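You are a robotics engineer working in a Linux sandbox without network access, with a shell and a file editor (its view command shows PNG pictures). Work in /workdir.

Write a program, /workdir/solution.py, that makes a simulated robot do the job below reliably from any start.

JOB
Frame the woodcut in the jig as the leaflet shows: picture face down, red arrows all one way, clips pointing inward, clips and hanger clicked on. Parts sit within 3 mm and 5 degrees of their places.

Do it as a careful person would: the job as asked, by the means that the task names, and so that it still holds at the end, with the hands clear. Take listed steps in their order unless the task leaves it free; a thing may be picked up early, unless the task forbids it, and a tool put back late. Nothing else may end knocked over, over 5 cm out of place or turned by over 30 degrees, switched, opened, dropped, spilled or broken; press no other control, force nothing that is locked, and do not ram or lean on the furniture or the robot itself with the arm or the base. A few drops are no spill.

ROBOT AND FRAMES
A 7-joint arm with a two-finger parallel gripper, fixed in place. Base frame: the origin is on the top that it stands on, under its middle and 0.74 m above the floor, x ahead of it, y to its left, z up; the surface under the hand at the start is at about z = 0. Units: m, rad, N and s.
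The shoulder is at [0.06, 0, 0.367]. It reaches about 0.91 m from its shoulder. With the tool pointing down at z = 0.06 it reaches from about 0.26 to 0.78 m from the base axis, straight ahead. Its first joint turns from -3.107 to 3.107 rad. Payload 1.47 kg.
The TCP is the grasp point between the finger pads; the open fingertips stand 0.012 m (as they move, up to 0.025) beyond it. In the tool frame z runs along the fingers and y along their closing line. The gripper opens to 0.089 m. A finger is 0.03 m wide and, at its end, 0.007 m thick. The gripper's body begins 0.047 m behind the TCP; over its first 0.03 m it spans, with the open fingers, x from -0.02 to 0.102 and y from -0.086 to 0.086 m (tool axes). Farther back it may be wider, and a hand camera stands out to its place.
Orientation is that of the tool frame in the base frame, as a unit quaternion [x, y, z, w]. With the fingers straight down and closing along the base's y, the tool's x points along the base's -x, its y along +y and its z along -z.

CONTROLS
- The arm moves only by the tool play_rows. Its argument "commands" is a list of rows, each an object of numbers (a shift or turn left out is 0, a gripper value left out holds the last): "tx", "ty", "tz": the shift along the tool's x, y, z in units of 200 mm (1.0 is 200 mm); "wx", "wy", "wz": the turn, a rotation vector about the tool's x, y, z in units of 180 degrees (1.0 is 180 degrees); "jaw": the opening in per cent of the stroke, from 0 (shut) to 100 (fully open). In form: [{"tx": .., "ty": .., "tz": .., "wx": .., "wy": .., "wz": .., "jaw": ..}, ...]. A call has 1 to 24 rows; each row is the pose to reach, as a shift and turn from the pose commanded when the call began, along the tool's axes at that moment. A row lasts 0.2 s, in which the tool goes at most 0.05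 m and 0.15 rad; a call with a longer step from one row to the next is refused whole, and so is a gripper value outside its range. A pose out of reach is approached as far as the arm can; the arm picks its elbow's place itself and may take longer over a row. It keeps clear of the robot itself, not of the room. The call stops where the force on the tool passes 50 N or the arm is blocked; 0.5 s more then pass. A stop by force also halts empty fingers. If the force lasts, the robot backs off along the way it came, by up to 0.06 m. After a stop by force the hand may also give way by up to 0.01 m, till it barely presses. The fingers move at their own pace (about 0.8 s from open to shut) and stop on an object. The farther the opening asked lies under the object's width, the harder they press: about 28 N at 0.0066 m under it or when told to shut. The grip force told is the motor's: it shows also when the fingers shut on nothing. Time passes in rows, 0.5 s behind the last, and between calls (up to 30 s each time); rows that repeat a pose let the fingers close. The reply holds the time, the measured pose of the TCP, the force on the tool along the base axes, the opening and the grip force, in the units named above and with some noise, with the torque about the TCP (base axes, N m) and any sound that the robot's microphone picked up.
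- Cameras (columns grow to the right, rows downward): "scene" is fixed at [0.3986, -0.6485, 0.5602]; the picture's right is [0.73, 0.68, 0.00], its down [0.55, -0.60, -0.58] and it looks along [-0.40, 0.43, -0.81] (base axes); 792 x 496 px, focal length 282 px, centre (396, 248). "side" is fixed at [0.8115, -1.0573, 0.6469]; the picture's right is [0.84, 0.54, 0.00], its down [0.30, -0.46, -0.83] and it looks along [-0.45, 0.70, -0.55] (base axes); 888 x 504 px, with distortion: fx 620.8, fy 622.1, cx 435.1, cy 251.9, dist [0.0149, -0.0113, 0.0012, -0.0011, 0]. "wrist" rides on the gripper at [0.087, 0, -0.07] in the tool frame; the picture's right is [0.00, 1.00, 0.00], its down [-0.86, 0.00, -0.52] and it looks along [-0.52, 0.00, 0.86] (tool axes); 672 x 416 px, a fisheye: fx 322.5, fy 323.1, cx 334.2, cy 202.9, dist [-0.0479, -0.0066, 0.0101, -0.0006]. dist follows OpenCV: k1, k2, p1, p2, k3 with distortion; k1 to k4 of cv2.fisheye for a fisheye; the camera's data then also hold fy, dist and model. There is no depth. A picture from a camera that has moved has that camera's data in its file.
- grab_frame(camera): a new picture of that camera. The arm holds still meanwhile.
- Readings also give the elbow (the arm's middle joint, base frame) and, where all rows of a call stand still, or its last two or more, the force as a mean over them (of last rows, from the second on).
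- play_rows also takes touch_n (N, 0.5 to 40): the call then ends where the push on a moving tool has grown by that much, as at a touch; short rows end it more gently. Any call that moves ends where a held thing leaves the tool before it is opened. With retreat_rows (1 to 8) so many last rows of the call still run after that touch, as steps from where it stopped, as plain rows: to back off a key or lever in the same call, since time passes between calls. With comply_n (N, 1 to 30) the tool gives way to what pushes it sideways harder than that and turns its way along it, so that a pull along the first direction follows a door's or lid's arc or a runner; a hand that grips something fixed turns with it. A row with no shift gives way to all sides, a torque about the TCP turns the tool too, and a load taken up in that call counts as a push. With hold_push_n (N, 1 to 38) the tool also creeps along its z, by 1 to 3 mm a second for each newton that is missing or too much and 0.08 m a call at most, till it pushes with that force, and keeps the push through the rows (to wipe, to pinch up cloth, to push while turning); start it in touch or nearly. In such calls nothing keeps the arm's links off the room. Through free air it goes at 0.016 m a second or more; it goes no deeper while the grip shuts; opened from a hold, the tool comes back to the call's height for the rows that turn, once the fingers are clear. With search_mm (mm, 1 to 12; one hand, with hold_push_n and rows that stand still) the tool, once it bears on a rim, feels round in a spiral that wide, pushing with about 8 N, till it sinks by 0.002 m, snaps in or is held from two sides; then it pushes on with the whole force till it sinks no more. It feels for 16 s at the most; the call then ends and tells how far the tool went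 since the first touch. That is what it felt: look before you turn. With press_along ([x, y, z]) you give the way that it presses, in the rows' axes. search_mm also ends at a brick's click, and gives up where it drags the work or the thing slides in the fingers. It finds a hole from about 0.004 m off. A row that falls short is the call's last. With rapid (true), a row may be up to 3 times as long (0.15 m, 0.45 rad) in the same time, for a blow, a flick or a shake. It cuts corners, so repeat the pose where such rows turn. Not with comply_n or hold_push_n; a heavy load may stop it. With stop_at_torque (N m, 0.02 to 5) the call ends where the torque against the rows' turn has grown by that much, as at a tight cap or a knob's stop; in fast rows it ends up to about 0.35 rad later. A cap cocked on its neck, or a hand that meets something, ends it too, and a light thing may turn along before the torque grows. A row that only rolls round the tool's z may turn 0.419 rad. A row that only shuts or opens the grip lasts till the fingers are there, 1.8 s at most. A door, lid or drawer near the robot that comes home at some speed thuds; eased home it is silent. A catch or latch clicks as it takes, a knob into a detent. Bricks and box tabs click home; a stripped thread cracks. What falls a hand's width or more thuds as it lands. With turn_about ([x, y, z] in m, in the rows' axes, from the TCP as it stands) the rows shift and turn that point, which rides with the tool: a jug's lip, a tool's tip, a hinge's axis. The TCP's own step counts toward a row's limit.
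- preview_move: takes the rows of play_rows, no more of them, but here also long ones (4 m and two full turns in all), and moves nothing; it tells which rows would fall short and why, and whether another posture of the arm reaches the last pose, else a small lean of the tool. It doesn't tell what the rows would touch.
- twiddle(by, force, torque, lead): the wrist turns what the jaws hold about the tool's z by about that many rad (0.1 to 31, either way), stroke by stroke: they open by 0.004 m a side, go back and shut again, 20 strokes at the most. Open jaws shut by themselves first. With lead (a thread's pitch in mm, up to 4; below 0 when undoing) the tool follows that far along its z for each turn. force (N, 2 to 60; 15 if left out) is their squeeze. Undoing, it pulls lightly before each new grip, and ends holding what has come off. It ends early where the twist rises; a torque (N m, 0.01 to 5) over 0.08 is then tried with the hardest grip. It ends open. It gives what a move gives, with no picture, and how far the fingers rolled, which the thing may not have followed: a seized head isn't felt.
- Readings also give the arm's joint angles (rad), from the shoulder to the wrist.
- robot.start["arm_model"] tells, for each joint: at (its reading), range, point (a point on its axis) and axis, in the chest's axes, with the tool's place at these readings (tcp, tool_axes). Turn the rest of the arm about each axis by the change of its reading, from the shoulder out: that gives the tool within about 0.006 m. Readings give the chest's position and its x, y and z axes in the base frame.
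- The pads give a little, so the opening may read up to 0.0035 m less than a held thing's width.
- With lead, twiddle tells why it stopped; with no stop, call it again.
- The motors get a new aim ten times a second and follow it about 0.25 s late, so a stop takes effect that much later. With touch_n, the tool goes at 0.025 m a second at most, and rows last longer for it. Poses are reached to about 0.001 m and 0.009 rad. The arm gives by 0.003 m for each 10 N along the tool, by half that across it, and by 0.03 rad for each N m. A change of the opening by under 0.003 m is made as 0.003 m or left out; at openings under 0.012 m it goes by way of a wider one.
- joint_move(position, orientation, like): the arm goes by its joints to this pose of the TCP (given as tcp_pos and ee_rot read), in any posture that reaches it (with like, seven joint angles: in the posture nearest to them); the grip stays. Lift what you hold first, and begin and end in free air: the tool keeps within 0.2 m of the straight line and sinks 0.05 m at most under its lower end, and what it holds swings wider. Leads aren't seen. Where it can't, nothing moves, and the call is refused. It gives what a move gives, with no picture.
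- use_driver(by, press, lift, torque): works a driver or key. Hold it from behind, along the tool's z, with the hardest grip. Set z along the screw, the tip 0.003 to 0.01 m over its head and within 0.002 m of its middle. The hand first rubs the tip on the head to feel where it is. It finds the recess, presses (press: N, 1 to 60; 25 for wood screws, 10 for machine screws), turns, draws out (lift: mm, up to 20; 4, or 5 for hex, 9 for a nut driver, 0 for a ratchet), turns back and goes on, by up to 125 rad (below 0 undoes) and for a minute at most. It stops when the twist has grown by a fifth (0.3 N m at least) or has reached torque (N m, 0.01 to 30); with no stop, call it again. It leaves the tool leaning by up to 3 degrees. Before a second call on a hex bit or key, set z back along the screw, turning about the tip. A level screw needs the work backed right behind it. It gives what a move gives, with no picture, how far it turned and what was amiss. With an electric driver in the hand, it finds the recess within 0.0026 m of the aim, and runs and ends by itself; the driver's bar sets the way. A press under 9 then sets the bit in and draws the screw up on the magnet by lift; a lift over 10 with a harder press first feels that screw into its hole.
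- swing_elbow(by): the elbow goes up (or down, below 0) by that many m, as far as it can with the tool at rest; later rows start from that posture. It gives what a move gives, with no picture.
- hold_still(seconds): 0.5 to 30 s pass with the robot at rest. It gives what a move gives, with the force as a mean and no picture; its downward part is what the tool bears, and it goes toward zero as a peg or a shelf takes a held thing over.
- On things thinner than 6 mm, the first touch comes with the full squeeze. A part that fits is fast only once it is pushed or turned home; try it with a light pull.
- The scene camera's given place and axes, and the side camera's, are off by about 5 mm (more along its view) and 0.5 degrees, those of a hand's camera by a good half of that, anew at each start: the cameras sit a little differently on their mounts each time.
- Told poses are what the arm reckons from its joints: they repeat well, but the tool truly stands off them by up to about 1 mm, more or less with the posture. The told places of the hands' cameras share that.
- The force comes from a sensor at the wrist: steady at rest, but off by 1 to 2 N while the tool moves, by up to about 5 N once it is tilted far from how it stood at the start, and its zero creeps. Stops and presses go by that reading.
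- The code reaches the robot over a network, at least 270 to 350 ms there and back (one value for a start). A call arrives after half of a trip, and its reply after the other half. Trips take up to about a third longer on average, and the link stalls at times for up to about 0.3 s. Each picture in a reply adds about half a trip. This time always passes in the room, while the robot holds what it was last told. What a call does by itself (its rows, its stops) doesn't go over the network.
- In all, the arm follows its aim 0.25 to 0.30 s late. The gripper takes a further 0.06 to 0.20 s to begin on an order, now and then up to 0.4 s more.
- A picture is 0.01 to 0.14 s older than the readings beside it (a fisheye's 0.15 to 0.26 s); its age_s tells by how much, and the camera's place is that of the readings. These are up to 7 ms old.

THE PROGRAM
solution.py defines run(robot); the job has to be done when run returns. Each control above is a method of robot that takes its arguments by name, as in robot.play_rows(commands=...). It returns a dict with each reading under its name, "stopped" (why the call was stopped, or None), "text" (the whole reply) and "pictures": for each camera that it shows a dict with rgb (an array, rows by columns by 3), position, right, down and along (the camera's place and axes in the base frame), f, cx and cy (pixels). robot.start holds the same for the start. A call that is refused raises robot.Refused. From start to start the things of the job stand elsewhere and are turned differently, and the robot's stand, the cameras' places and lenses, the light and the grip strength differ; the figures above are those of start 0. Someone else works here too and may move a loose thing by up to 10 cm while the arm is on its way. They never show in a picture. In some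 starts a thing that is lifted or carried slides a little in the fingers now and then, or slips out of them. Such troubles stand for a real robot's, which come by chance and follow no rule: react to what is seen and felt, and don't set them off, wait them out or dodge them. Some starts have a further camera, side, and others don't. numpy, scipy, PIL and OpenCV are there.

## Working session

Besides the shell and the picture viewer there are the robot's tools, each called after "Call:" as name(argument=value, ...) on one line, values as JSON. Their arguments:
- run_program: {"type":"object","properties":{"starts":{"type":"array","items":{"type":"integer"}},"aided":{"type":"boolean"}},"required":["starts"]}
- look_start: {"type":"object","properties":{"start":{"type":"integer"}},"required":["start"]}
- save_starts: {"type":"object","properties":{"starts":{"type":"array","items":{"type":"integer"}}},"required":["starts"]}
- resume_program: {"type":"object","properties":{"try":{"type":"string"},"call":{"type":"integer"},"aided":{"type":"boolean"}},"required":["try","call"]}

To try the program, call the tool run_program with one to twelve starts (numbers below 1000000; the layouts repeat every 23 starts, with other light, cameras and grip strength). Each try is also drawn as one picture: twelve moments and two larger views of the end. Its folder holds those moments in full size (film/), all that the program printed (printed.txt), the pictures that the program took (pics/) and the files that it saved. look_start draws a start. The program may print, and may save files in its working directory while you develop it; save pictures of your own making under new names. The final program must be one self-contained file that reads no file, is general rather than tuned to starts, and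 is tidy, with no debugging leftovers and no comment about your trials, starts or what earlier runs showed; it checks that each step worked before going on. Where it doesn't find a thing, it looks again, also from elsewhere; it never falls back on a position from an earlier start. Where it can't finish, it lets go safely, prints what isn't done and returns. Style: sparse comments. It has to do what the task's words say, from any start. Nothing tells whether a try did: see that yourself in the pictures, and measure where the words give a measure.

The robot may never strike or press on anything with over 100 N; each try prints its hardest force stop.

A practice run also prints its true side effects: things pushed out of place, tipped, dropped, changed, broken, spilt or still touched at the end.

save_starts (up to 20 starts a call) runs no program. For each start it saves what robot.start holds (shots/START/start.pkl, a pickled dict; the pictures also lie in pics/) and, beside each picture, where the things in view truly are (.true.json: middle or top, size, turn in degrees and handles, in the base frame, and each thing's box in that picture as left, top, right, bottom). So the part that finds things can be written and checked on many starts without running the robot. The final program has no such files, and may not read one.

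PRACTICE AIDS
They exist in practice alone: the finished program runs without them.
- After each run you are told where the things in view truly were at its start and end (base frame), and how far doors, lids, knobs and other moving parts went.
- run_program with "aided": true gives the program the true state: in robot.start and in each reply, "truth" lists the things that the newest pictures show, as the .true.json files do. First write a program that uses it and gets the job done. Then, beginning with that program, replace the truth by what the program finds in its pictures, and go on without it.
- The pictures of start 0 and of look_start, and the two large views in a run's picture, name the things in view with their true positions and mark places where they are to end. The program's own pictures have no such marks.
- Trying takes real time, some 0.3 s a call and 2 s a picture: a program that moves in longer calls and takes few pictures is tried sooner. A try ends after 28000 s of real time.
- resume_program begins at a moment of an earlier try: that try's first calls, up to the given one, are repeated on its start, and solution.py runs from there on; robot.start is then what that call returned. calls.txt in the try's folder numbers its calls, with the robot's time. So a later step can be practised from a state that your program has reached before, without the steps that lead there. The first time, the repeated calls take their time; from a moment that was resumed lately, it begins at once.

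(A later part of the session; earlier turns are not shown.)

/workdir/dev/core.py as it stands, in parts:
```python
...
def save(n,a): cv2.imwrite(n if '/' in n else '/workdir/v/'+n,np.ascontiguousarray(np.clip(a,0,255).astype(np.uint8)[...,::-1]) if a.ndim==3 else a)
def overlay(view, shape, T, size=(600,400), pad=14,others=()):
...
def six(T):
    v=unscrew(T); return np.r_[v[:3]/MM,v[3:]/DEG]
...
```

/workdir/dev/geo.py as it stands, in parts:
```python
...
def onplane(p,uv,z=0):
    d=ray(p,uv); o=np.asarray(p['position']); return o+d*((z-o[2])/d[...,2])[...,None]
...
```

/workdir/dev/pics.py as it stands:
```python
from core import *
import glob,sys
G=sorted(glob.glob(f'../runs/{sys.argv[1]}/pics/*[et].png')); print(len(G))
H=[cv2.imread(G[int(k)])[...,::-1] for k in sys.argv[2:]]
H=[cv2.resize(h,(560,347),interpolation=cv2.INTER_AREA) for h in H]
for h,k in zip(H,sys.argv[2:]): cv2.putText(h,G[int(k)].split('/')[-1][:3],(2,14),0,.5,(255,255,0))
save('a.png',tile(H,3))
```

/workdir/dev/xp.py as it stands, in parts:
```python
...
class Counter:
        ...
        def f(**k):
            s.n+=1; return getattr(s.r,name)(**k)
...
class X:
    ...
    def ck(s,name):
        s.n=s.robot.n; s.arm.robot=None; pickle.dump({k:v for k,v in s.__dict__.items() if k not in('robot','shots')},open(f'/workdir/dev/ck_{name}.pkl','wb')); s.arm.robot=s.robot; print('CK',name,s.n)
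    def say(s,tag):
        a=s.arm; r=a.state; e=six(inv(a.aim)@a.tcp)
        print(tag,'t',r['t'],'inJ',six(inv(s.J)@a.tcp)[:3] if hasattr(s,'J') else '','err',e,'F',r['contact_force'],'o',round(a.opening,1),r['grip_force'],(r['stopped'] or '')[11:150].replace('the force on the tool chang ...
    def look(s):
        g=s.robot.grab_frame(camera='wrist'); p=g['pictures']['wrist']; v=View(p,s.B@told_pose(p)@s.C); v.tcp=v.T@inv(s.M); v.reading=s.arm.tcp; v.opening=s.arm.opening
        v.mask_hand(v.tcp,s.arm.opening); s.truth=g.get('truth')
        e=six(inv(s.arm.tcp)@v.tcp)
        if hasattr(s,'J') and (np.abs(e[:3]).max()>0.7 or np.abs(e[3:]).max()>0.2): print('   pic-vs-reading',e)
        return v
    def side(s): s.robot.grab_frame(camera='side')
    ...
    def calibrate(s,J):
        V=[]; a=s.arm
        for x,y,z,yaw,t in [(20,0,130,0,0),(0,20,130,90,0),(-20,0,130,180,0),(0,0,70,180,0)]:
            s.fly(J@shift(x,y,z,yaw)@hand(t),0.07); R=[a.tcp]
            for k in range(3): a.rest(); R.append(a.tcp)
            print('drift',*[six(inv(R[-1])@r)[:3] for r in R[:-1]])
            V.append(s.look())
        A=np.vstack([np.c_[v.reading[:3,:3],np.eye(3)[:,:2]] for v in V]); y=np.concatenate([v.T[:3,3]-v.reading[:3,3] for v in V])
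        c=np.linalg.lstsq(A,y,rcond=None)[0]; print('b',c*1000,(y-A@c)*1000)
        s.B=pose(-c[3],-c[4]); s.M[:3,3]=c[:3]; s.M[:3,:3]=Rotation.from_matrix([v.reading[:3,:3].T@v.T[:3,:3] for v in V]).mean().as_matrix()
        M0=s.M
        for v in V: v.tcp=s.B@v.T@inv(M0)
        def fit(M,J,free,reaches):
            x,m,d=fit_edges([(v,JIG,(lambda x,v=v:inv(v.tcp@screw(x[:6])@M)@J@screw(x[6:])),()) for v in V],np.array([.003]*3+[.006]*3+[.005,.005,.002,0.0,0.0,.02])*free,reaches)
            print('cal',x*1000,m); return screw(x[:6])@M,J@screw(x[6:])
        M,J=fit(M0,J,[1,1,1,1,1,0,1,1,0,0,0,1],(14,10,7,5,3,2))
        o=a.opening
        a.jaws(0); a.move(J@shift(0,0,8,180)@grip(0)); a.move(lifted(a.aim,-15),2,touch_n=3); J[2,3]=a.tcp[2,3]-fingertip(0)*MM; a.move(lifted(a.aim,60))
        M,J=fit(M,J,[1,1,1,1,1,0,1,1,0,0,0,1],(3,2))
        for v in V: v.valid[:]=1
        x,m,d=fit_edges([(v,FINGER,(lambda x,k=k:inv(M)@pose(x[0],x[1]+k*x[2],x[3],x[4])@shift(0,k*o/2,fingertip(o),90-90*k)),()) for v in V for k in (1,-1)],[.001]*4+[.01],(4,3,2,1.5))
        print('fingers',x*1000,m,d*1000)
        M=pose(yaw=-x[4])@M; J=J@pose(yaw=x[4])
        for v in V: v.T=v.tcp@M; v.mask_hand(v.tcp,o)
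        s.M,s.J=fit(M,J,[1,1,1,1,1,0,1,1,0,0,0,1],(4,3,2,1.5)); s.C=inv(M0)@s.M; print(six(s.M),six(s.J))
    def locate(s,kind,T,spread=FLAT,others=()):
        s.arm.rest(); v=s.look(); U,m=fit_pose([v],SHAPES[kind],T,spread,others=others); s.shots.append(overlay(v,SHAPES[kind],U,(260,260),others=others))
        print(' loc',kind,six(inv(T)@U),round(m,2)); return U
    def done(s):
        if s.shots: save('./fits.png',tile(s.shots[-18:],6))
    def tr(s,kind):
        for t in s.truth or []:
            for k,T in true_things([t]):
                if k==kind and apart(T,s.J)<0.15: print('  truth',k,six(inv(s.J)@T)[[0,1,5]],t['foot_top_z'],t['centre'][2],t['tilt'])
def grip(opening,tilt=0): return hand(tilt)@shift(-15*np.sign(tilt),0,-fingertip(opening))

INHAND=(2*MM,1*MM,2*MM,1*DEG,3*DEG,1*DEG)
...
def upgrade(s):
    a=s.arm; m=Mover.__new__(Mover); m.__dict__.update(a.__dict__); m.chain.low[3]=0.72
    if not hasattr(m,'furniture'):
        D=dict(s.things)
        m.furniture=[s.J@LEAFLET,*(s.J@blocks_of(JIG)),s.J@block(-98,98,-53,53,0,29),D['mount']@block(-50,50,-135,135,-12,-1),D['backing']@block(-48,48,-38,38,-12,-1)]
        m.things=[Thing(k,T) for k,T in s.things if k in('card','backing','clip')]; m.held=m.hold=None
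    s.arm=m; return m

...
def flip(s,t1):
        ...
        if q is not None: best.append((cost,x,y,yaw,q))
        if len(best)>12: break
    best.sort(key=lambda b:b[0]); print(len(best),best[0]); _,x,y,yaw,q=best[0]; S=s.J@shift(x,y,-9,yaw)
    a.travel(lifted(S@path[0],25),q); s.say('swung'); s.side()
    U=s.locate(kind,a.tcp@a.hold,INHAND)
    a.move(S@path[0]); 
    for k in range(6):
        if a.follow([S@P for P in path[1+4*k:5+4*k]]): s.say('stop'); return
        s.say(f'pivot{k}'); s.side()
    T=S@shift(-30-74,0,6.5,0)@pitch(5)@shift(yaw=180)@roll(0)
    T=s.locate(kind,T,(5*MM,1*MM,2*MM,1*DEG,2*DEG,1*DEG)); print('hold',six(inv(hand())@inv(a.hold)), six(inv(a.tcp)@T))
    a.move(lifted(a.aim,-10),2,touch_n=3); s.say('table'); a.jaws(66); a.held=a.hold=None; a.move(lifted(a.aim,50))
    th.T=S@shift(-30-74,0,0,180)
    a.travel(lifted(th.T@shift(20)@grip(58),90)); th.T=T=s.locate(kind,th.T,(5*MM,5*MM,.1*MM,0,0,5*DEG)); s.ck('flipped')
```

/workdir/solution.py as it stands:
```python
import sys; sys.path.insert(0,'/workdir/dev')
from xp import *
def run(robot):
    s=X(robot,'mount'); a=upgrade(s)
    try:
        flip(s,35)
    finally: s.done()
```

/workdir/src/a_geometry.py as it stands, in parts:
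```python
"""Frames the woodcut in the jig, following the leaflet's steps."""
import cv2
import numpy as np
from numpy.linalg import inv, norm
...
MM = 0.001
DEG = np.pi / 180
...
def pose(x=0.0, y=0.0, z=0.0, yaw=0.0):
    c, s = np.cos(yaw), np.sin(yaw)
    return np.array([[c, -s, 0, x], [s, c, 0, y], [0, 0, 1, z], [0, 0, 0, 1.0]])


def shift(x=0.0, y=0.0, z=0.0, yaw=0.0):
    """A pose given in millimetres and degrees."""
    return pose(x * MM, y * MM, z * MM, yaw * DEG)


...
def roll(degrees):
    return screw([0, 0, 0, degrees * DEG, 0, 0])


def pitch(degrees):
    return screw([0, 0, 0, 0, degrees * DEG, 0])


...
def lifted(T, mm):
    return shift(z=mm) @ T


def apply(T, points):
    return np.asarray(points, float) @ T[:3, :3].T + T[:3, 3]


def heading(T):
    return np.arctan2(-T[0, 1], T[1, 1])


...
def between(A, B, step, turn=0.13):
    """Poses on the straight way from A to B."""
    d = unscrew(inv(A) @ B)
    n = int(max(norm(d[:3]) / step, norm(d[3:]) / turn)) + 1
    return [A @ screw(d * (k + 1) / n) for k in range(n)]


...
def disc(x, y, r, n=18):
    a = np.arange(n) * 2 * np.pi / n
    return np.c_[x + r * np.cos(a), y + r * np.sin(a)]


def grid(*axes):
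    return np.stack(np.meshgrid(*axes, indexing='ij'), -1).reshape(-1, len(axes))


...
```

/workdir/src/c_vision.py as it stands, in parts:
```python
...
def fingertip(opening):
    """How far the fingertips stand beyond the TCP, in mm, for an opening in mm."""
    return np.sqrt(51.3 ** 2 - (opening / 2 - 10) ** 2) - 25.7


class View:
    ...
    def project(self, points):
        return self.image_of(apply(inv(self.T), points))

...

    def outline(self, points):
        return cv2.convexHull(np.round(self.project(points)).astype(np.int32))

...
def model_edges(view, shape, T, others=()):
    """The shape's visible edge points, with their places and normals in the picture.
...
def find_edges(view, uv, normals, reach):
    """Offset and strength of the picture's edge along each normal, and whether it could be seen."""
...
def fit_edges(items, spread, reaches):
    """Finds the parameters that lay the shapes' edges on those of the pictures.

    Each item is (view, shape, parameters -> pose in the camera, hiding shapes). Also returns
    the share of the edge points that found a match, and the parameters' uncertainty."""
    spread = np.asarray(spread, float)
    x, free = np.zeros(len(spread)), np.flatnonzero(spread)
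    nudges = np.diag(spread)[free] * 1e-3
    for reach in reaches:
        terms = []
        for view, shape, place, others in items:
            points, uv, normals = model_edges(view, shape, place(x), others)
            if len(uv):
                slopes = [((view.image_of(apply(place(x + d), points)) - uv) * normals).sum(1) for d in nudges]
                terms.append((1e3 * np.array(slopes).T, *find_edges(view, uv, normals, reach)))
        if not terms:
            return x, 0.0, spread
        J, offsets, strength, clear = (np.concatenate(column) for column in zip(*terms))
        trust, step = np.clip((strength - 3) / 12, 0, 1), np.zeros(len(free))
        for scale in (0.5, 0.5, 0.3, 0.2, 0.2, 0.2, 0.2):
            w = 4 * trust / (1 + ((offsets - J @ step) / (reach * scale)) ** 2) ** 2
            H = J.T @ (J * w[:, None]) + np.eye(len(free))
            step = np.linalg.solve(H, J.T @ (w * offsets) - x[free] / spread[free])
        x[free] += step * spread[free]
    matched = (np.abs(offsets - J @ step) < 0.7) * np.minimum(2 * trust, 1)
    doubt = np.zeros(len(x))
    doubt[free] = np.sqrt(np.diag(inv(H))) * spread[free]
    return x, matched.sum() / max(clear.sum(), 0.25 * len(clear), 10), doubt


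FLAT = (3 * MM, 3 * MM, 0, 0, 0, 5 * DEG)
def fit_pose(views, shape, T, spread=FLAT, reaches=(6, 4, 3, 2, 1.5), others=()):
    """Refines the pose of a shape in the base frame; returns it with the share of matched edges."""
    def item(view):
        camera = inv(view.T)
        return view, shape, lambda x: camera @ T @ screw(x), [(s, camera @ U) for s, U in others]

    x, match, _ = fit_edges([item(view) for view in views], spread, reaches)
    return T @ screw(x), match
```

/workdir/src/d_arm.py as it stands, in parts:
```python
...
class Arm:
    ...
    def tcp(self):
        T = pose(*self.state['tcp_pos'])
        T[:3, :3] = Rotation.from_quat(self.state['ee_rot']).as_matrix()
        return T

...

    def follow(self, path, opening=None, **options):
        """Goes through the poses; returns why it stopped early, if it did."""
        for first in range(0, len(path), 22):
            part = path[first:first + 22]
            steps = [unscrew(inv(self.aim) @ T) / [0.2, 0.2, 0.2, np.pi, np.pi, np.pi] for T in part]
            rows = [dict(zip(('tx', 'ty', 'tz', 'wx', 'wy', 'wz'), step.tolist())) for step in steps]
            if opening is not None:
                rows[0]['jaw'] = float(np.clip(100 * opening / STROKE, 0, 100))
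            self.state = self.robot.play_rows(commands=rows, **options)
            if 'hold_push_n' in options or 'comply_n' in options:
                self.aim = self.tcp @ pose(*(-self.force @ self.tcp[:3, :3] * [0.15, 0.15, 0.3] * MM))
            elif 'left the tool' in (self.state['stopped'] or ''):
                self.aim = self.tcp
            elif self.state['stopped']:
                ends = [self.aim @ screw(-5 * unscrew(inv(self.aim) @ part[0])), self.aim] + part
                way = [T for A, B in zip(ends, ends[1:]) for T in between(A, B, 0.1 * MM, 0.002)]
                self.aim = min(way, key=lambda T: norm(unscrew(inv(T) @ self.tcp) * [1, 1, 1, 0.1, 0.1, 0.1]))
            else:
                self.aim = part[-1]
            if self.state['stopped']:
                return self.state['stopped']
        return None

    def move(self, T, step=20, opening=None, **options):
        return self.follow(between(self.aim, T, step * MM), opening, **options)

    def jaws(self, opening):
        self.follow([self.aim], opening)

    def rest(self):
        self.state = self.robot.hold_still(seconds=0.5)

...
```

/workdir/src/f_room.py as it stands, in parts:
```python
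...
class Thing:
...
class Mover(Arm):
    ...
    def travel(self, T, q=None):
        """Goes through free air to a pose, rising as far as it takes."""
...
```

```bash
cd /workdir; python3 - <<'EOF'
p='/workdir/src/d_arm.py'; s=open(p).read()
s=s.replace('''    def follow(self, path, opening=None, **options):
        """Goes through the poses; returns why it stopped early, if it did."""
''','''    def follow(self, poses, step=20, opening=None, **options):
        """Goes through the poses in steps of so many mm; returns why it stopped early, if it did."""
        path = [T for A, B in zip([self.aim, *poses], poses) for T in between(A, B, step * MM)]
''').replace("return self.follow(between(self.aim, T, step * MM), opening, **options)","return self.follow([T], step, opening, **options)").replace("self.follow([self.aim], opening)","self.move(self.aim, opening=opening)")
open(p,'w').write(s)
s=open('dev/xp.py').read()
s=s.replace("s.say(f'pivot{k}'); s.side()","s.say(f'pivot{k}')")
s+='''
def lay2(s,th,H,support,yaw):
    """H: hand->sheet with the gripped end at +x"""
    a=s.arm; tips=apply(inv(H),grid([-15,15],[0],[fingertip(58)])*MM)/MM
    t=max(np.degrees(np.arcsin((23.5-support-p[2])/(p[0]+74))) for p in tips); print('angle',t)
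    Q=lambda z:s.J@shift(yaw=yaw)@shift(-74,0,z)@pitch(-t)@shift(74)@inv(H)
    a.travel(Q(45)); T=s.locate(th.kind,a.tcp@a.hold,INHAND); H=H@inv(a.hold)@inv(a.tcp)@T if norm(H-a.hold)<1e-9 else inv(a.tcp)@T@shift(yaw=180)
    a.move(Q(25)); a.move(Q(support),2,touch_n=3); s.say('in'); print('  sheet',six(inv(s.J@shift(yaw=yaw))@a.tcp@H@shift(-74)))
    a.jaws(66); a.held=a.hold=None; a.things.remove(th); a.move(lifted(a.aim,60)); a.rest(); s.look(); s.tr(th.kind)
    a.jaws(0); a.move(s.J@shift(45,0,32,yaw)@grip(0)); a.move(lifted(a.aim,-25),2,touch_n=3); print('  top',six(inv(s.J)@a.tcp@shift(z=fingertip(a.opening)))[2]); a.move(lifted(a.aim,50))
def card(s):
    a=s.arm; kind='card'; th=[t for t in a.things if t.kind==kind][0]; T=th.T
    G=shift(59,0,0)@grip(58)
    a.jaws(66); a.move(lifted(T@G,8)); a.move(lifted(T@G,-5),2,touch_n=3); s.say('table'); a.jaws(0); s.say('shut')
    print(a.move(lifted(a.aim,30))); a.held=th; a.hold=inv(G)
    lay2(s,th,a.hold,14.6,180); s.ck('card')
    kind='backing'; th=[t for t in a.things if t.kind==kind][0]; G=shift(-63,0,-2,180)@grip(58)
    a.jaws(72); a.travel(lifted(th.T@shift(-20,0,0,180)@grip(58),90)); th.T=T=s.locate(kind,th.T,(3*MM,3*MM,1*MM,0,0,5*DEG))
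    a.move(lifted(T@G,20)); a.move(T@G,3,touch_n=4); s.say('down'); a.jaws(0); a.move(lifted(a.aim,50)); a.held=th; a.hold=inv(G)
    lay2(s,th,a.hold@shift(yaw=180),17.1,180); s.ck('backing')
'''
open('dev/xp.py','w').write(s)
EOF
sed -i 's/flip(s,35)/flip(s,35); card(s)/' solution.py
```

```text
(no output)
```

Call:
resume_program(try="008_start0", call=268, aided=true)

```text
start 0: the program ran to its end; ended at 583 s after 72 calls; force stops 0; side effects: none; picture: runs/012_start0/film.png
truly, at the start (base frame, m): long frame rail middle [0.459, -0.29, 0.015], turned 107.0 degrees; long frame rail middle [0.468, -0.629, 0.015], turned -115.0 degrees; short frame rail middle [0.561, -0.071, 0.015], turned -64.0 degrees; short frame rail middle [0.395, 0.033, 0.015], turned 93.0 degrees; dovetail key middle [0.297, -0.044, 0.009], turned -119.0 degrees; dovetail key middle [0.179, -0.282, 0.009], turned 110.0 degrees; dovetail key middle [0.61, -0.269, 0.009], turned 162.0 degrees; dovetail key middle [0.369, -0.121, 0.009], turned 93.0 degrees; acrylic pane middle [0.345, -0.649, 0.014], turned 87.0 degrees; window mount middle [0.255, -0.645, 0.013], turned 87.0 degrees; woodcut card middle [0.165, -0.641, 0.013], turned 87.0 degrees; backing board middle [0.231, -0.147, 0.017], turned 98.0 degrees; frame clip middle [0.392, -0.057, 0.006], turned -169.0 degrees; frame clip middle [0.565, -0.196, 0.006], turned -88.0 degrees; frame clip middle [0.201, -0.456, 0.006], turned -141.0 degrees; frame clip middle [0.367, -0.202, 0.006], turned 107.0 degrees
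truly, at the end (base frame, m): long frame rail middle [0.338, -0.38, 0.024], turned 90.0 degrees; long frame rail middle [0.262, -0.38, 0.024], turned -90.0 degrees; short frame rail middle [0.3, -0.297, 0.024], turned -180.0 degrees; short frame rail middle [0.301, -0.463, 0.024], turned 0.0 degrees; dovetail key middle [0.339, -0.297, 0.028], turned -45.0 degrees; dovetail key middle [0.339, -0.464, 0.028], turned -135.0 degrees; dovetail key middle [0.261, -0.297, 0.028], turned -135.0 degrees; dovetail key middle [0.262, -0.464, 0.028], turned -43.0 degrees; acrylic pane middle [0.3, -0.381, 0.02], turned 90.0 degrees; window mount middle [0.301, -0.381, 0.023], turned 90.0 degrees; woodcut card middle [0.3, -0.392, 0.032], turned -90.0 degrees; backing board middle [0.301, -0.38, 0.037], turned 90.0 degrees; frame clip middle [0.392, -0.057, 0.006], turned -169.0 degrees; frame clip middle [0.565, -0.196, 0.006], turned -88.0 degrees; frame clip middle [0.201, -0.456, 0.006], turned -141.0 degrees; frame clip middle [0.367, -0.202, 0.006], turned 107.0 degrees
9037), np.int64(250), np.int64(-150), np.int64(135), array([ 0.2 ,  1.15, -0.01,  1.16, -0.68,  2.08, -0.49]))
swung t 482.9 inJ [ 304.78 -204.88  145.52] err [ 0.15  0.07 -0.01  0.08 -0.11 -0.12] F [-0.3, -0.5, -0.3] o 58.0 27.8  
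 loc card [-0.32 -0.17 -0.61  0.18  0.27  0.08] 0.89
pivot0 t 488.7 inJ [ 327.59 -227.56  110.42] err [-0.46 -0.02 -1.05 -0.06 -0.21  0.24] F [-0.2, -0.8, 1.5] o 58.0 28.2  
pivot1 t 491.2 inJ [ 344.6  -245.15   95.72] err [-0.21  0.39 -0.12 -0.04  0.2   0.14] F [0.3, 0.6, 1.9] o 58.0 27.8  
pivot2 t 492.9 inJ [ 359.51 -259.95   79.32] err [-0.25  0.31 -0.39  0.03  0.26 -0.19] F [0.0, -0.3, 1.1] o 58.0 27.7  
pivot3 t 495.4 inJ [ 371.31 -271.54   59.62] err [ 0.74  0.16 -0.26 -0.03  0.04  0.02] F [-0.2, -0.6, 0.3] o 58.0 28.1  
pivot4 t 497.8 inJ [ 377.82 -278.84   38.62] err [ 0.23  0.72  0.49  0.08 -0.21 -0.2 ] F [-0.2, -0.1, 0.5] o 58.0 28.3  
pivot5 t 499.7 inJ [ 380.22 -280.43   17.52] err [-0.13  0.15  0.33 -0.15  0.06 -0.17] F [-0.2, -0.6, -0.2] o 58.0 27.7  
 loc card [-7.04 -0.66 -2.27 -0.21  2.37  0.12] 0.57
hold [-76.27   0.   -16.69   0.    35.     0.  ] [-86.87  -0.23  23.1  179.88   0.09  -4.03]
table t 503.6 inJ [ 379.62 -280.53   13.42] err [-0.48  0.65  0.03 -0.08 -0.41 -0.17] F [-0.4, -0.4, 0.4] o 58.0 27.2 row 5: TOUCH 
 loc card [ 0.   -0.28  0.03  0.    0.    0.83] 0.66
CK flipped 299
table t 518.7 inJ [ 365.81 -265.24   11.02] err [-0.38 -0.18 -0.    0.04 -0.11  0.15] F [-0.1, -0.4, -0.1] o 66.1 0.1 row 7: TOUCH 
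shut t 520.9 inJ [ 365.61 -266.04   13.02] err [-0.79 -0.9  -2.    0.04 -0.11  0.15] F [-1.5, -0.6, 4.6] o 58.0 24.9  
None
angle 4.3255691380763475
 loc card [-0.48 -0.08  0.56  0.04  0.05 -0.14] 0.76
in t 536.7 inJ [-57.64  -0.18  49.32] err [-0.27 -0.06  0.04 -0.14  0.08 -0.13] F [-0.5, -0.6, -0.1] o 58.0 24.4 row 6: TOUCH 
  sheet [-73.77  -0.32  17.85   0.13  -4.25   0.14]
  truth card [ -11.54    0.15 -179.97] [0.024, 0.041] 0.032 174
  top 20.200000000000003
CK card 319
 loc backing [-0.66 -0.27  0.66  0.    0.    0.27] 0.94
down t 559.8 inJ [170.23  59.85  24.12] err [-0.23 -0.06 -0.48 -0.16 -0.01 -0.17] F [-0.2, -0.7, -0.4] o 72.0 0.1  
angle 3.9480789283133326
 loc backing [-0.   -0.02 -0.45  0.03  0.07 -0.32] 0.83
in t 570.2 inJ [-61.54  -0.68  50.92] err [-0.54  0.46  0.09  0.1   0.07  0.2 ] F [-0.6, -0.7, -0.4] o 58.0 27.6 row 4: TOUCH 
  sheet [-73.5    0.91  21.06  -0.1   -3.88  -0.21]
  truth backing [ 0.46 -0.85  0.03] [0.025, 0.049] 0.037 6
  top 24.100049246627353
CK backing 340
```

```bash
cd /workdir/dev; ls ../runs/012_start0/pics/*.png | xargs -n1 basename | tr '\n' ' '; python3 pics.py 012_start0 3 4 5 6 8 9; tail -45 ../runs/012_start0/calls.txt | tr '\n' ';'
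```

```text
316_wrist.png 327_side.png 329_wrist.png 338_wrist.png 345_wrist.png 356_wrist.png 362_wrist.png 370_wrist.png 378_wrist.png 384_wrist.png 10
296 507.1 s play_rows;297 511.4 s joint_move;298 512.8 s hold_still;299 513.1 s grab_frame;300 514.5 s play_rows;301 516.3 s play_rows;302 518.7 s play_rows;303 520.9 s play_rows;304 522.2 s play_rows;305 523.5 s joint_move;306 530.0 s joint_move;307 531.2 s joint_move;308 532.5 s hold_still;309 532.9 s grab_frame;310 534.4 s play_rows;311 536.7 s play_rows;312 538.0 s play_rows;313 539.7 s play_rows;314 541.1 s hold_still;315 541.5 s grab_frame;316 543.6 s play_rows;317 545.7 s play_rows;318 548.2 s play_rows;319 549.7 s play_rows;320 551.7 s play_rows;321 553.6 s joint_move;322 555.0 s hold_still;323 555.4 s grab_frame;324 557.5 s play_rows;325 559.8 s play_rows;326 561.8 s play_rows;327 563.3 s play_rows;328 565.2 s joint_move;329 566.7 s hold_still;330 567.0 s grab_frame;331 568.4 s play_rows;332 570.2 s play_rows;333 571.5 s play_rows;334 573.0 s play_rows;335 574.4 s hold_still;336 574.7 s grab_frame;337 576.9 s play_rows;338 579.0 s play_rows;339 581.1 s play_rows;340 582.7 s play_rows;
```

View /workdir/v/a.png

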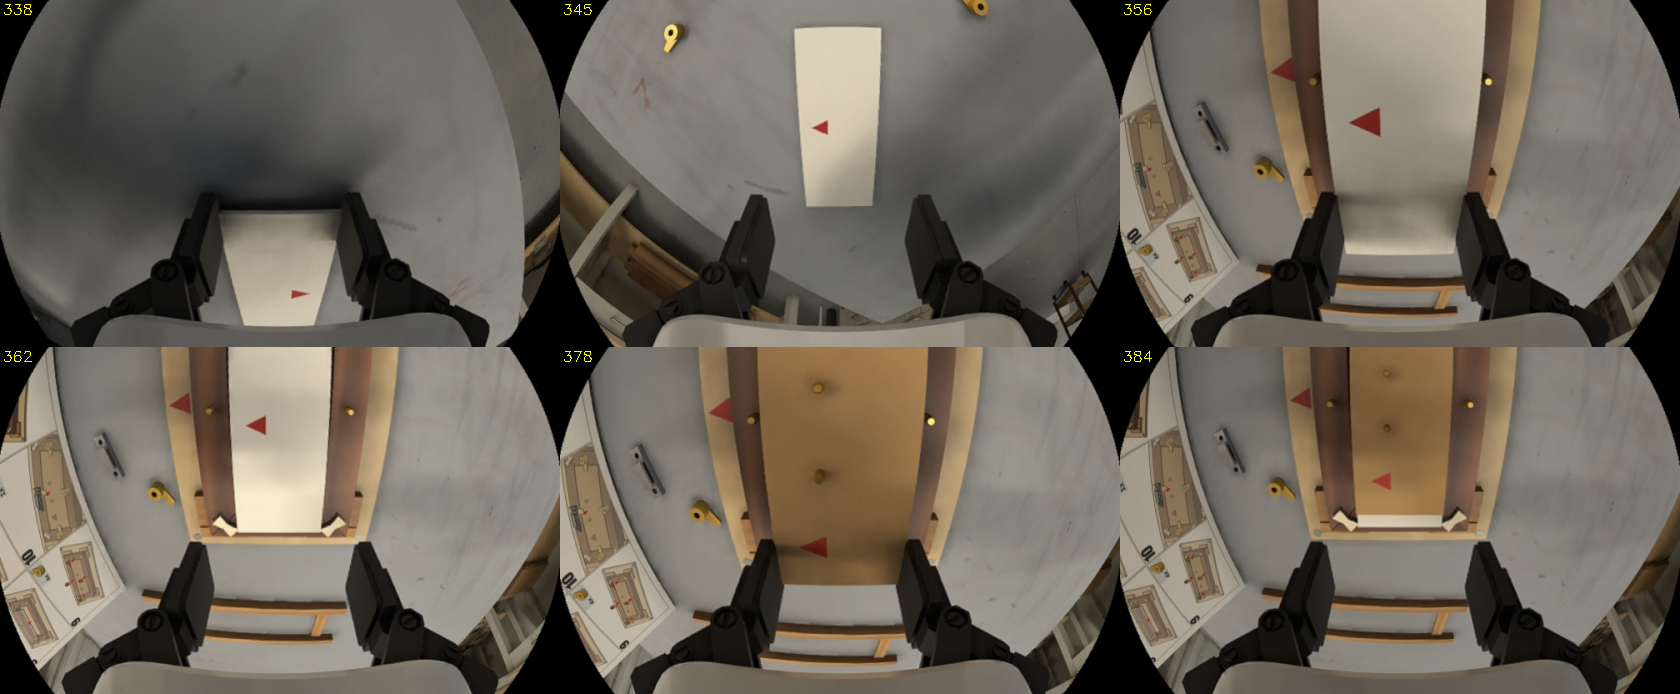

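```bash
cd /workdir; python3 - <<'EOF'
p='/workdir/src/c_vision.py'; s=open(p).read()
s=s.replace('''    def outline(self, points):''','''    @cached_property
    def edges(self):
        """How strong an edge each pixel shows across twelve directions, from 0 to 1."""
        smooth = cv2.GaussianBlur(22 * np.sqrt(self.rgb + 10), (0, 0), 0.9)
        gy, gx = np.gradient(smooth, axis=(0, 1))
        xx, xy, yy = (gx * gx).mean(2), (gx * gy).mean(2), (gy * gy).mean(2)
        c, s = disc(0, 0, 1, 24)[:12].T.astype(np.float32)[..., None, None]
        across = np.sqrt(np.maximum(c * c * xx + 2 * c * s * xy + s * s * yy, 0))
        across = np.maximum(across - 1.5 * np.roll(across, 6, 0) - 0.5, 0)
        return across / (across + 4) * self.valid

    def outline(self, points):''')
s=s.replace('''                terms.append((1e3 * np.array(slopes).T, *find_edges(view, uv, normals, reach)))''','''                terms.append((1e3 * np.array(slopes).T, normals, *find_edges(view, uv, normals, reach)))''')
s=s.replace("J, offsets, strength, clear = (","J, normals, offsets, strength, clear = (")
s=s.replace("            return x, 0.0, spread\n","            return x, 0.0\n")
s=s.replace('''    doubt = np.zeros(len(x))
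    doubt[free] = np.sqrt(np.diag(inv(H))) * spread[free]
    return x, matched.sum() / max(clear.sum(), 0.25 * len(clear), 10), doubt
''','''    facing = (normals @ disc(0, 0, 1, 24)[:12].T) ** 4
    return x, (matched @ facing / np.maximum(clear @ facing + 1, 0.25 * facing.sum(0))).min()
''')
s=s.replace('''Also returns
    the share of the edge points that found a match, and the parameters' uncertainty."""''','''Also returns
    the share of the edge points that found a match, for the direction where it is least."""''')
s=s.replace("x, match, _ = fit_edges","x, match = fit_edges")
s+='''

def sweep(view, shape, poses, shifts, others=()):
    """Tries each pose with each shift along its own axes; returns the best of each, best first."""
    camera, found = inv(view.T), []
    height, width = view.valid.shape
    for T in poses:
        points, uv, normals = model_edges(view, shape, camera @ T, [(s, camera @ U) for s, U in others])
        if len(uv) > 10:
            some = slice(None, None, 1 + len(uv) // 150)
            points, uv, normals = points[some], uv[some], normals[some]
            slopes = np.array([view.project(apply(T, points + step)) - uv for step in np.eye(3) * MM]) / MM
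            u, v = np.round(uv + np.tensordot(shifts, slopes, 1)).astype(int).T
            way = np.round(np.arctan2(normals[:, 1:], normals[:, :1]) / (15 * DEG)).astype(int) % 12
            scores = view.edges[way, v.clip(0, height - 1), u.clip(0, width - 1)].mean(0)
            found.append((scores.max(), T @ pose(*shifts[scores.argmax()])))
    return sorted(found, key=lambda item: -item[0])


def locate(view, shape, T, reach=10, turn=8, others=(), spread=FLAT):
    """Searches within so many mm and degrees of a pose; returns the best fit and its match."""
    pixel = norm(view.T[:3, 3] - T[:3, 3]) / view.f[0]
    steps = np.linspace(-reach, reach, 2 * int(reach * MM / pixel / 1.3) + 3) * MM
    angles = np.linspace(-turn, turn, 2 * int(turn * DEG * shape.radius / pixel / 2.5) + 3)
    rough = sweep(view, shape, [T @ shift(yaw=a) for a in angles], grid(steps, steps, [0]), others)
    fits = [fit_pose([view], shape, U, spread, (3, 2, 2, 1.5), others) for _, U in rough[:2]]
    return max(fits, key=lambda fit: fit[1], default=(T, 0.0))
'''
open(p,'w').write(s)
p='/workdir/src/a_geometry.py'; s=open(p).read()
s=s.replace("import cv2\n","from functools import cached_property\n\nimport cv2\n")
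open(p,'w').write(s)
s=open('dev/xp.py').read()
s=s.replace("x,m,d=fit_edges","x,m=fit_edges").replace("m,d*1000","m")
s+='''
def find(s,th,reach=10,turn=8,others=()):
    s.arm.rest(); v=s.look(); U,m=locate(v,th.shape,th.T,reach,turn,others); s.shots.append(overlay(v,th.shape,U,(260,260),others=others))
    print(' find',th.kind,six(inv(th.T)@U),round(m,2)); th.T=U; return U
def clip(s,th,slot):
    a=s.arm; G=shift(0,0,3,180)@grip(13); kind='clip'
    a.jaws(32); a.travel(lifted(th.T@G,40)); T=find(s,th,5,15)
    a.move(T@G,4,touch_n=5); a.jaws(0); s.say('shut'); a.move(lifted(a.aim,40)); a.held=th; a.hold=inv(G)
    P=lambda z:s.J@slot@shift(0,0,z)@inv(a.hold)
    a.travel(P(50)); a.hold=inv(a.tcp)@s.locate(kind,a.tcp@a.hold,(2*MM,1*MM,2*MM,1*DEG,3*DEG,5*DEG))
    a.move(P(32)); a.move(P(21),2,touch_n=3); s.say('touch'); print('  z',six(inv(s.J@slot)@a.tcp@a.hold))
    a.follow([a.aim]*3,hold_push_n=15,search_mm=3); s.say('search'); print('  z',six(inv(s.J@slot)@a.tcp@a.hold)); print(a.state['text'][-300:])
    a.jaws(24); a.held=a.hold=None; a.move(lifted(a.aim,35)); th.T=s.J@slot@shift(0,0,22); find(s,th,3,15); s.tr('clip')
def hanger(s):
    a=s.arm; kind='hanger'; p=s.robot.grab_frame(camera='side')['pictures']['side']; import geo
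    th=Thing(kind,pose(*geo.onplane(p,[316,283],.005)[:2],0,heading(s.J))); a.things.append(th)
    a.jaws(32); a.travel(lifted(th.T@grip(10),60)); T=find(s,th,15,180); G=shift(0,0,1.5)@grip(10)
    a.travel(lifted(th.T@G,40)); T=find(s,th,3,5)
    a.move(T@G,4,touch_n=5); a.jaws(0); s.say('shut'); a.move(lifted(a.aim,40)); a.held=th; a.hold=inv(G)
    slot=shift(0,8.2)
    P=lambda z:s.J@slot@shift(0,0,z)@inv(a.hold)
    a.travel(P(50)); a.hold=inv(a.tcp)@s.locate(kind,a.tcp@a.hold,INHAND)
    B=Thing('backing',s.J@shift(0,0,17.5)); find(s,B,2,2); slot=inv(s.J)@B.T@shift(0,8.2,-17.5)
    a.move(P(31)); a.move(P(19),2,touch_n=3); s.say('touch'); print('  z',six(inv(s.J@slot)@a.tcp@a.hold))
    a.follow([a.aim]*3,hold_push_n=15,search_mm=3); s.say('search'); print('  z',six(inv(s.J@slot)@a.tcp@a.hold)); print(a.state['text'][-300:])
    a.jaws(22); a.held=a.hold=None; a.move(lifted(a.aim,35)); th.T=s.J@slot@shift(0,0,20.5); find(s,th,3,5)
'''
s=s.replace("th=[t for t in a.things if t.kind==kind][0]; T=th.T\n","th=[t for t in a.things if t.kind==kind][0]; T=find(s,th,20,5)\n")
open('dev/xp.py','w').write(s)
EOF
cat > solution.py <<'EOF'
import sys; sys.path.insert(0,'/workdir/dev')
from xp import *
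def run(robot):
    s=X(robot,'flipped'); a=upgrade(s)
    try:
        card(s)
        for th,slot in zip([t for t in a.things if t.kind=='clip'],[shift(0,-41,0,90),shift(0,41,0,-90),shift(86,0,0,180),shift(-86,0,0,0)]): clip(s,th,slot)
        s.ck('clips'); hanger(s)
    finally: s.done()
EOF
```

```text
(no output)
```

Call:
resume_program(try="012_start0", call=299, aided=true)

```text
start 0: the program ran to its end; ended at 824 s after 150 calls; force stops 0; side effects: none; picture: runs/013_start0/film.png
truly, at the start (base frame, m): long frame rail middle [0.459, -0.29, 0.015], turned 107.0 degrees; long frame rail middle [0.468, -0.629, 0.015], turned -115.0 degrees; short frame rail middle [0.561, -0.071, 0.015], turned -64.0 degrees; short frame rail middle [0.395, 0.033, 0.015], turned 93.0 degrees; dovetail key middle [0.297, -0.044, 0.009], turned -119.0 degrees; dovetail key middle [0.179, -0.282, 0.009], turned 110.0 degrees; dovetail key middle [0.61, -0.269, 0.009], turned 162.0 degrees; dovetail key middle [0.369, -0.121, 0.009], turned 93.0 degrees; acrylic pane middle [0.345, -0.649, 0.014], turned 87.0 degrees; window mount middle [0.255, -0.645, 0.013], turned 87.0 degrees; woodcut card middle [0.165, -0.641, 0.013], turned 87.0 degrees; backing board middle [0.231, -0.147, 0.017], turned 98.0 degrees; frame clip middle [0.392, -0.057, 0.006], turned -169.0 degrees; frame clip middle [0.565, -0.196, 0.006], turned -88.0 degrees; frame clip middle [0.201, -0.456, 0.006], turned -141.0 degrees; frame clip middle [0.367, -0.202, 0.006], turned 107.0 degrees
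truly, at the end (base frame, m): long frame rail middle [0.338, -0.38, 0.024], turned 90.0 degrees; long frame rail middle [0.262, -0.38, 0.024], turned -90.0 degrees; short frame rail middle [0.3, -0.297, 0.024], turned 180.0 degrees; short frame rail middle [0.299, -0.463, 0.024], turned 0.0 degrees; dovetail key middle [0.339, -0.296, 0.028], turned -45.0 degrees; dovetail key middle [0.338, -0.464, 0.028], turned -136.0 degrees; dovetail key middle [0.262, -0.296, 0.028], turned -138.0 degrees; dovetail key middle [0.261, -0.464, 0.028], turned -49.0 degrees; acrylic pane middle [0.299, -0.38, 0.02], turned 90.0 degrees; window mount middle [0.299, -0.379, 0.023], turned 90.0 degrees; woodcut card middle [0.299, -0.379, 0.025], turned -90.0 degrees; backing board middle [0.299, -0.379, 0.031], turned 90.0 degrees; frame clip middle [0.335, -0.377, 0.038], turned 66.0 degrees; frame clip middle [0.645, -0.147, 0.006], turned -71.0 degrees; frame clip middle [0.201, -0.456, 0.006], turned -141.0 degrees; frame clip middle [0.3, -0.459, 0.037], turned -2.0 degrees
h clip [ -0.08 -40.6   66.03] [0.032, 0.043] 0.038 0
  truth clip [ -70.7   103.08 -140.97] [0.0, 0.011] 0.006 0
 find clip [-0.45  0.13  0.    0.    0.    0.7 ] 0.73
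shut t 731.6 inJ [180.4  -72.95  19.72] err [ 0.27  0.14 -0.22  0.21  0.15 -0.02] F [-0.6, -0.3, -0.7] o 12.8 27.7  
 loc clip [-1.23  0.12 -1.29  0.01  1.28  0.11] 0.7
touch t 747.8 inJ [-85.74  -0.49  52.12] err [-0.3   0.38  0.01 -0.15  0.02 -0.14] F [-0.8, -0.2, -0.2] o 12.8 27.8 row 6: TOUCH 
  z [-0.29 -0.46 22.33 -0.15 -0.02  0.14]
search t 758.6 inJ [-84.14   1.51  49.82] err [-0.05 -0.01 -0.18  0.    0.    0.  ] F [-0.1, -0.3, 0.6] o 13.1 27.5 row 3: it sank and bears again, or is held from two sides; the commanded pose is now the measured one {'the tool went since the first touch': [-0.0021, 0.0018, -0.0019], 'heard': 'snap'}
  z [ 0.47  0.79 20.07 -1.61  1.6  -0.04]
 -1.047]
the tool went since the first touch: [-0.0021, 0.0018, -0.0019]
chest position: [-0.0, -0.0001, 0.367]
chest axes: [[1.0, 0.0, 0.0], [0.0, 1.0, 0.0], [0.0, 0.0, 1.0]]
heard: snap
stopped in row 3: it sank and bears again, or is held from two sides; the commanded pose is now the measured one
 find clip [ 1.39  0.98  0.    0.    0.   -1.25] 0.58
  truth clip [  0.92 -40.6   66.03] [0.032, 0.043] 0.038 0
  truth clip [ -70.7   103.08 -140.97] [0.0, 0.011] 0.006 0
  truth clip [-83.84   1.22  -0.97] [0.031, 0.042] 0.037 0
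CK clips 422
 find hanger [  12.8     7.93    0.     -0.     -0.   -164.81] 0.14
 find hanger [ 1.29 -0.14  0.    0.    0.    0.25] 0.32
shut t 785.7 inJ [-44.82 142.13  17.72] err [ 0.04  0.2   0.16 -0.09  0.07  0.2 ] F [-0.5, -0.7, -0.7] o 10.1 27.5  
 loc hanger [-0.35 -0.19 -0.52 -0.05  2.85  0.16] 0.26
 find backing [ 2.52  0.92  0.    0.    0.   -0.1 ] 0.6
touch t 800.4 inJ [ 1.46  8.85 54.72] err [ 0.07 -0.44  0.03  0.13 -0.15  0.03] F [-0.7, -0.6, 0.0] o 10.1 28.0 row 4: TOUCH 
  z [ 0.01 -0.5  27.36 -0.12 -0.15 -0.04]
search t 817.9 inJ [ 1.76  9.95 51.92] err [ 0.54  0.13 -1.84  0.   -0.    0.  ] F [-1.0, -3.8, 6.0] o 10.1 28.1  {'the tool went since the first touch': [-0.0015, 0.0006, -0.0024]}
  z [-0.13  0.64 24.54  0.    0.74 -1.82]
 2.302, 0.089, 0.393, 0.504]
elbow: [0.1581, -0.153, 0.6029]
joints allow a turn about the tool's z of: [3.316, -4.363]
the tool went since the first touch: [-0.0015, 0.0006, -0.0024]
chest position: [-0.0, -0.0001, 0.367]
chest axes: [[1.0, 0.0, 0.0001], [0.0, 1.0, -0.0001], [-0.0001, 0.0001, 1.0]]
 find hanger [-3.14  1.84  0.    0.    0.   -5.01] 0.24
```

```bash
cd /workdir/dev; grep -v "^\(elbow\|chest\|joints\|the tool\|stopped\| -\|  truth clip \[ *-70\)" ../runs/013_start0/printed.txt | cut -c1-230 | head -60; python3 -c "
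from core import *
save('a.png',cv2.imread('../runs/013_start0/fits.png')[...,::-1])"
```

```text
 find card [11.74  0.2   0.    0.    0.    0.01] 0.98
table t 521.0 inJ [ 374.11 -273.54   11.02] err [-0.38 -0.56 -0.   -0.    0.   -0.09] F [-0.6, -0.4, 0.4] o 66.1 0.2 row 7: TOUCH 
shut t 523.0 inJ [ 374.12 -274.04   13.12] err [-0.73 -0.91 -2.1   0.04 -0.11 -0.09] F [0.1, -0.5, 3.4] o 58.0 26.4  
None
angle 4.3255691380763475
 loc card [-1.48  0.24  0.3   0.19  0.17 -0.28] 0.34
in t 538.8 inJ [-58.84  -0.08  47.52] err [-0.62 -0.06 -0.76 -0.04  0.12  0.  ] F [-0.4, -0.8, -0.5] o 58.0 25.9  
  sheet [-73.51  -0.03  15.68   0.04  -4.21  -0.  ]
  truth card [  -0.54    0.15 -179.97] [0.024, 0.026] 0.025 180
  top 17.30009849315618
CK card 321
 loc backing [-0.66 -0.27  0.16  0.    0.    0.35] 0.86
down t 562.2 inJ [170.93  59.25  23.32] err [ 0.37  0.55 -0.18 -0.07 -0.09  0.23] F [-0.3, -0.7, -0.3] o 71.6 0.1  
angle 3.9480789283133326
 loc backing [ 0.01 -0.35 -2.82  0.06  2.37 -0.16] 0.82
in t 572.6 inJ [-61.84   0.02  47.22] err [-0.16 -0.02 -0.4   0.05  0.12 -0.04] F [-0.2, -0.9, 0.4] o 58.0 27.1  
  sheet [-73.91  -0.13  17.78  -0.05  -3.83   0.04]
  truth backing [1.46 1.15 0.03] [0.026, 0.036] 0.031 0
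  top 21.1
CK backing 342
 find clip [ 0.25 -0.05  0.    0.    0.    0.53] 0.6
shut t 599.6 inJ [329.21 -90.06  19.12] err [ 0.14  0.44  0.38 -0.09  0.07  0.09] F [-0.4, -0.7, -0.5] o 12.8 27.9  
 loc clip [ 0.01 -0.08  0.35 -0.16  1.27 -3.19] 0.29
touch t 611.4 inJ [ -0.21 -41.35  51.42] err [ 0.3  -0.22  0.03 -0.16 -0.13 -0.17] F [-1.1, -0.6, -0.1] o 12.1 28.1 row 6: TOUCH 
  z [ 0.23  0.15 23.29 -0.17  0.12  0.16]
search t 620.2 inJ [  1.98 -39.65  49.92] err [ 0.04 -0.12 -0.08 -0.    0.   -0.  ] F [-0.2, -0.8, 0.3] o 12.1 28.2 row 3: it sank and bears again, or is held from two sides; the commanded pose is now the measured one {'the tool w
  z [ 1.91 -1.21 21.8   1.56  0.17 -0.28]
 of: [1.571, -5.934]
 find clip [  0.68  -0.67   0.     0.     0.   -21.98] 0.62
  truth clip [  0.92 -39.6   66.03] [0.032, 0.043] 0.038 0
 find clip [-0.02 -0.31  0.    0.    0.   -0.55] 0.76
shut t 637.1 inJ [ 184.11 -258.84   19.22] err [ 0.4  -0.02  0.28 -0.11 -0.    0.19] F [-0.4, -0.7, -0.6] o 0.0 20.6  
 loc clip [-0.98 -0.24  0.63 -0.03 -0.45  0.1 ] 0.15
touch t 647.9 inJ [ 0.44 40.05 53.42] err [-0.25 -0.22 -0.04  0.09  0.34 -0.25] F [-0.5, -0.4, 0.2] o 0.0 22.1 row 5: TOUCH 
  z [-0.09  0.26 25.57  0.09 -0.34  0.25]
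search t 665.4 inJ [ 2.74 38.05 53.32] err [-0.46  0.14 -2.12  0.    0.   -0.  ] F [-3.0, -0.9, 7.1] o 0.0 20.0  {'the tool went since the first touch': [0.0019, 0.0025, 0.0001]}
  z [ 1.8   2.34 25.48 -0.37 -0.11 -0.1 ]
 2.388, 0.019, 0.314, -1.082]
 find clip [ 3.47  1.05  0.    0.    0.   11.59] 0.05
  truth clip [  0.92 -39.6   66.03] [0.032, 0.043] 0.038 0
 find clip [ 0.43  0.04  0.    0.    0.   -0.27] 0.89
shut t 684.1 inJ [-71.5  102.51  26.42] err [ 0.6   0.09 -1.32  0.21 -0.1   0.21] F [-0.7, 0.6, 4.1] o 0.0 21.7  
 loc clip [ 0.42  0.19 -0.27  0.02  0.12  1.92] 0.16
touch t 695.3 inJ [86.76  0.3  53.52] err [-0.27  0.14 -0.    0.18 -0.12 -0.01] F [-0.3, -0.7, 0.0] o 0.0 22.2 row 6: TOUCH 
  z [-0.34 -0.04 24.76  0.18  0.12  0.01]
search t 712.8 inJ [85.76  3.9  53.42] err [ 0.32  0.1  -2.64 -0.    0.    0.  ] F [-0.8, -2.0, 8.8] o 0.0 22.7  {'the tool went since the first touch': [-0.004, -0.0003, -0.0001]}
  z [ 0.91 -3.48 24.67  0.5  -0.37 -0.16]
2.576, 0.066, 0.211, 0.661]
 find clip [ 2.49 -0.18  0.    0.    0.    3.07] 0.05
  truth clip [ -0.08 -40.6   66.03] [0.032, 0.043] 0.038 0
 find clip [-0.45  0.13  0.    0.    0.    0.7 ] 0.73
shut t 731.6 inJ [180.4  -72.95  19.72] err [ 0.27  0.14 -0.22  0.21  0.15 -0.02] F [-0.6, -0.3, -0.7] o 12.8 27.7  
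 loc clip [-1.23  0.12 -1.29  0.01  1.28  0.11] 0.7
touch t 747.8 inJ [-85.74  -0.49  52.12] err [-0.3   0.38  0.01 -0.15  0.02 -0.14] F [-0.8, -0.2, -0.2] o 12.8 27.8 row 6: TOUCH 
  z [-0.29 -0.46 22.33 -0.15 -0.02  0.14]
search t 758.6 inJ [-84.14   1.51  49.82] err [-0.05 -0.01 -0.18  0.    0.    0.  ] F [-0.1, -0.3, 0.6] o 13.1 27.5 row 3: it sank and bears again, or is held from two sides; the commanded pose is now the measured one {'the tool w
  z [ 0.47  0.79 20.07 -1.61  1.6  -0.04]
heard: snap
 find clip [ 1.39  0.98  0.    0.    0.   -1.25] 0.58
  truth clip [  0.92 -40.6   66.03] [0.032, 0.043] 0.038 0
```

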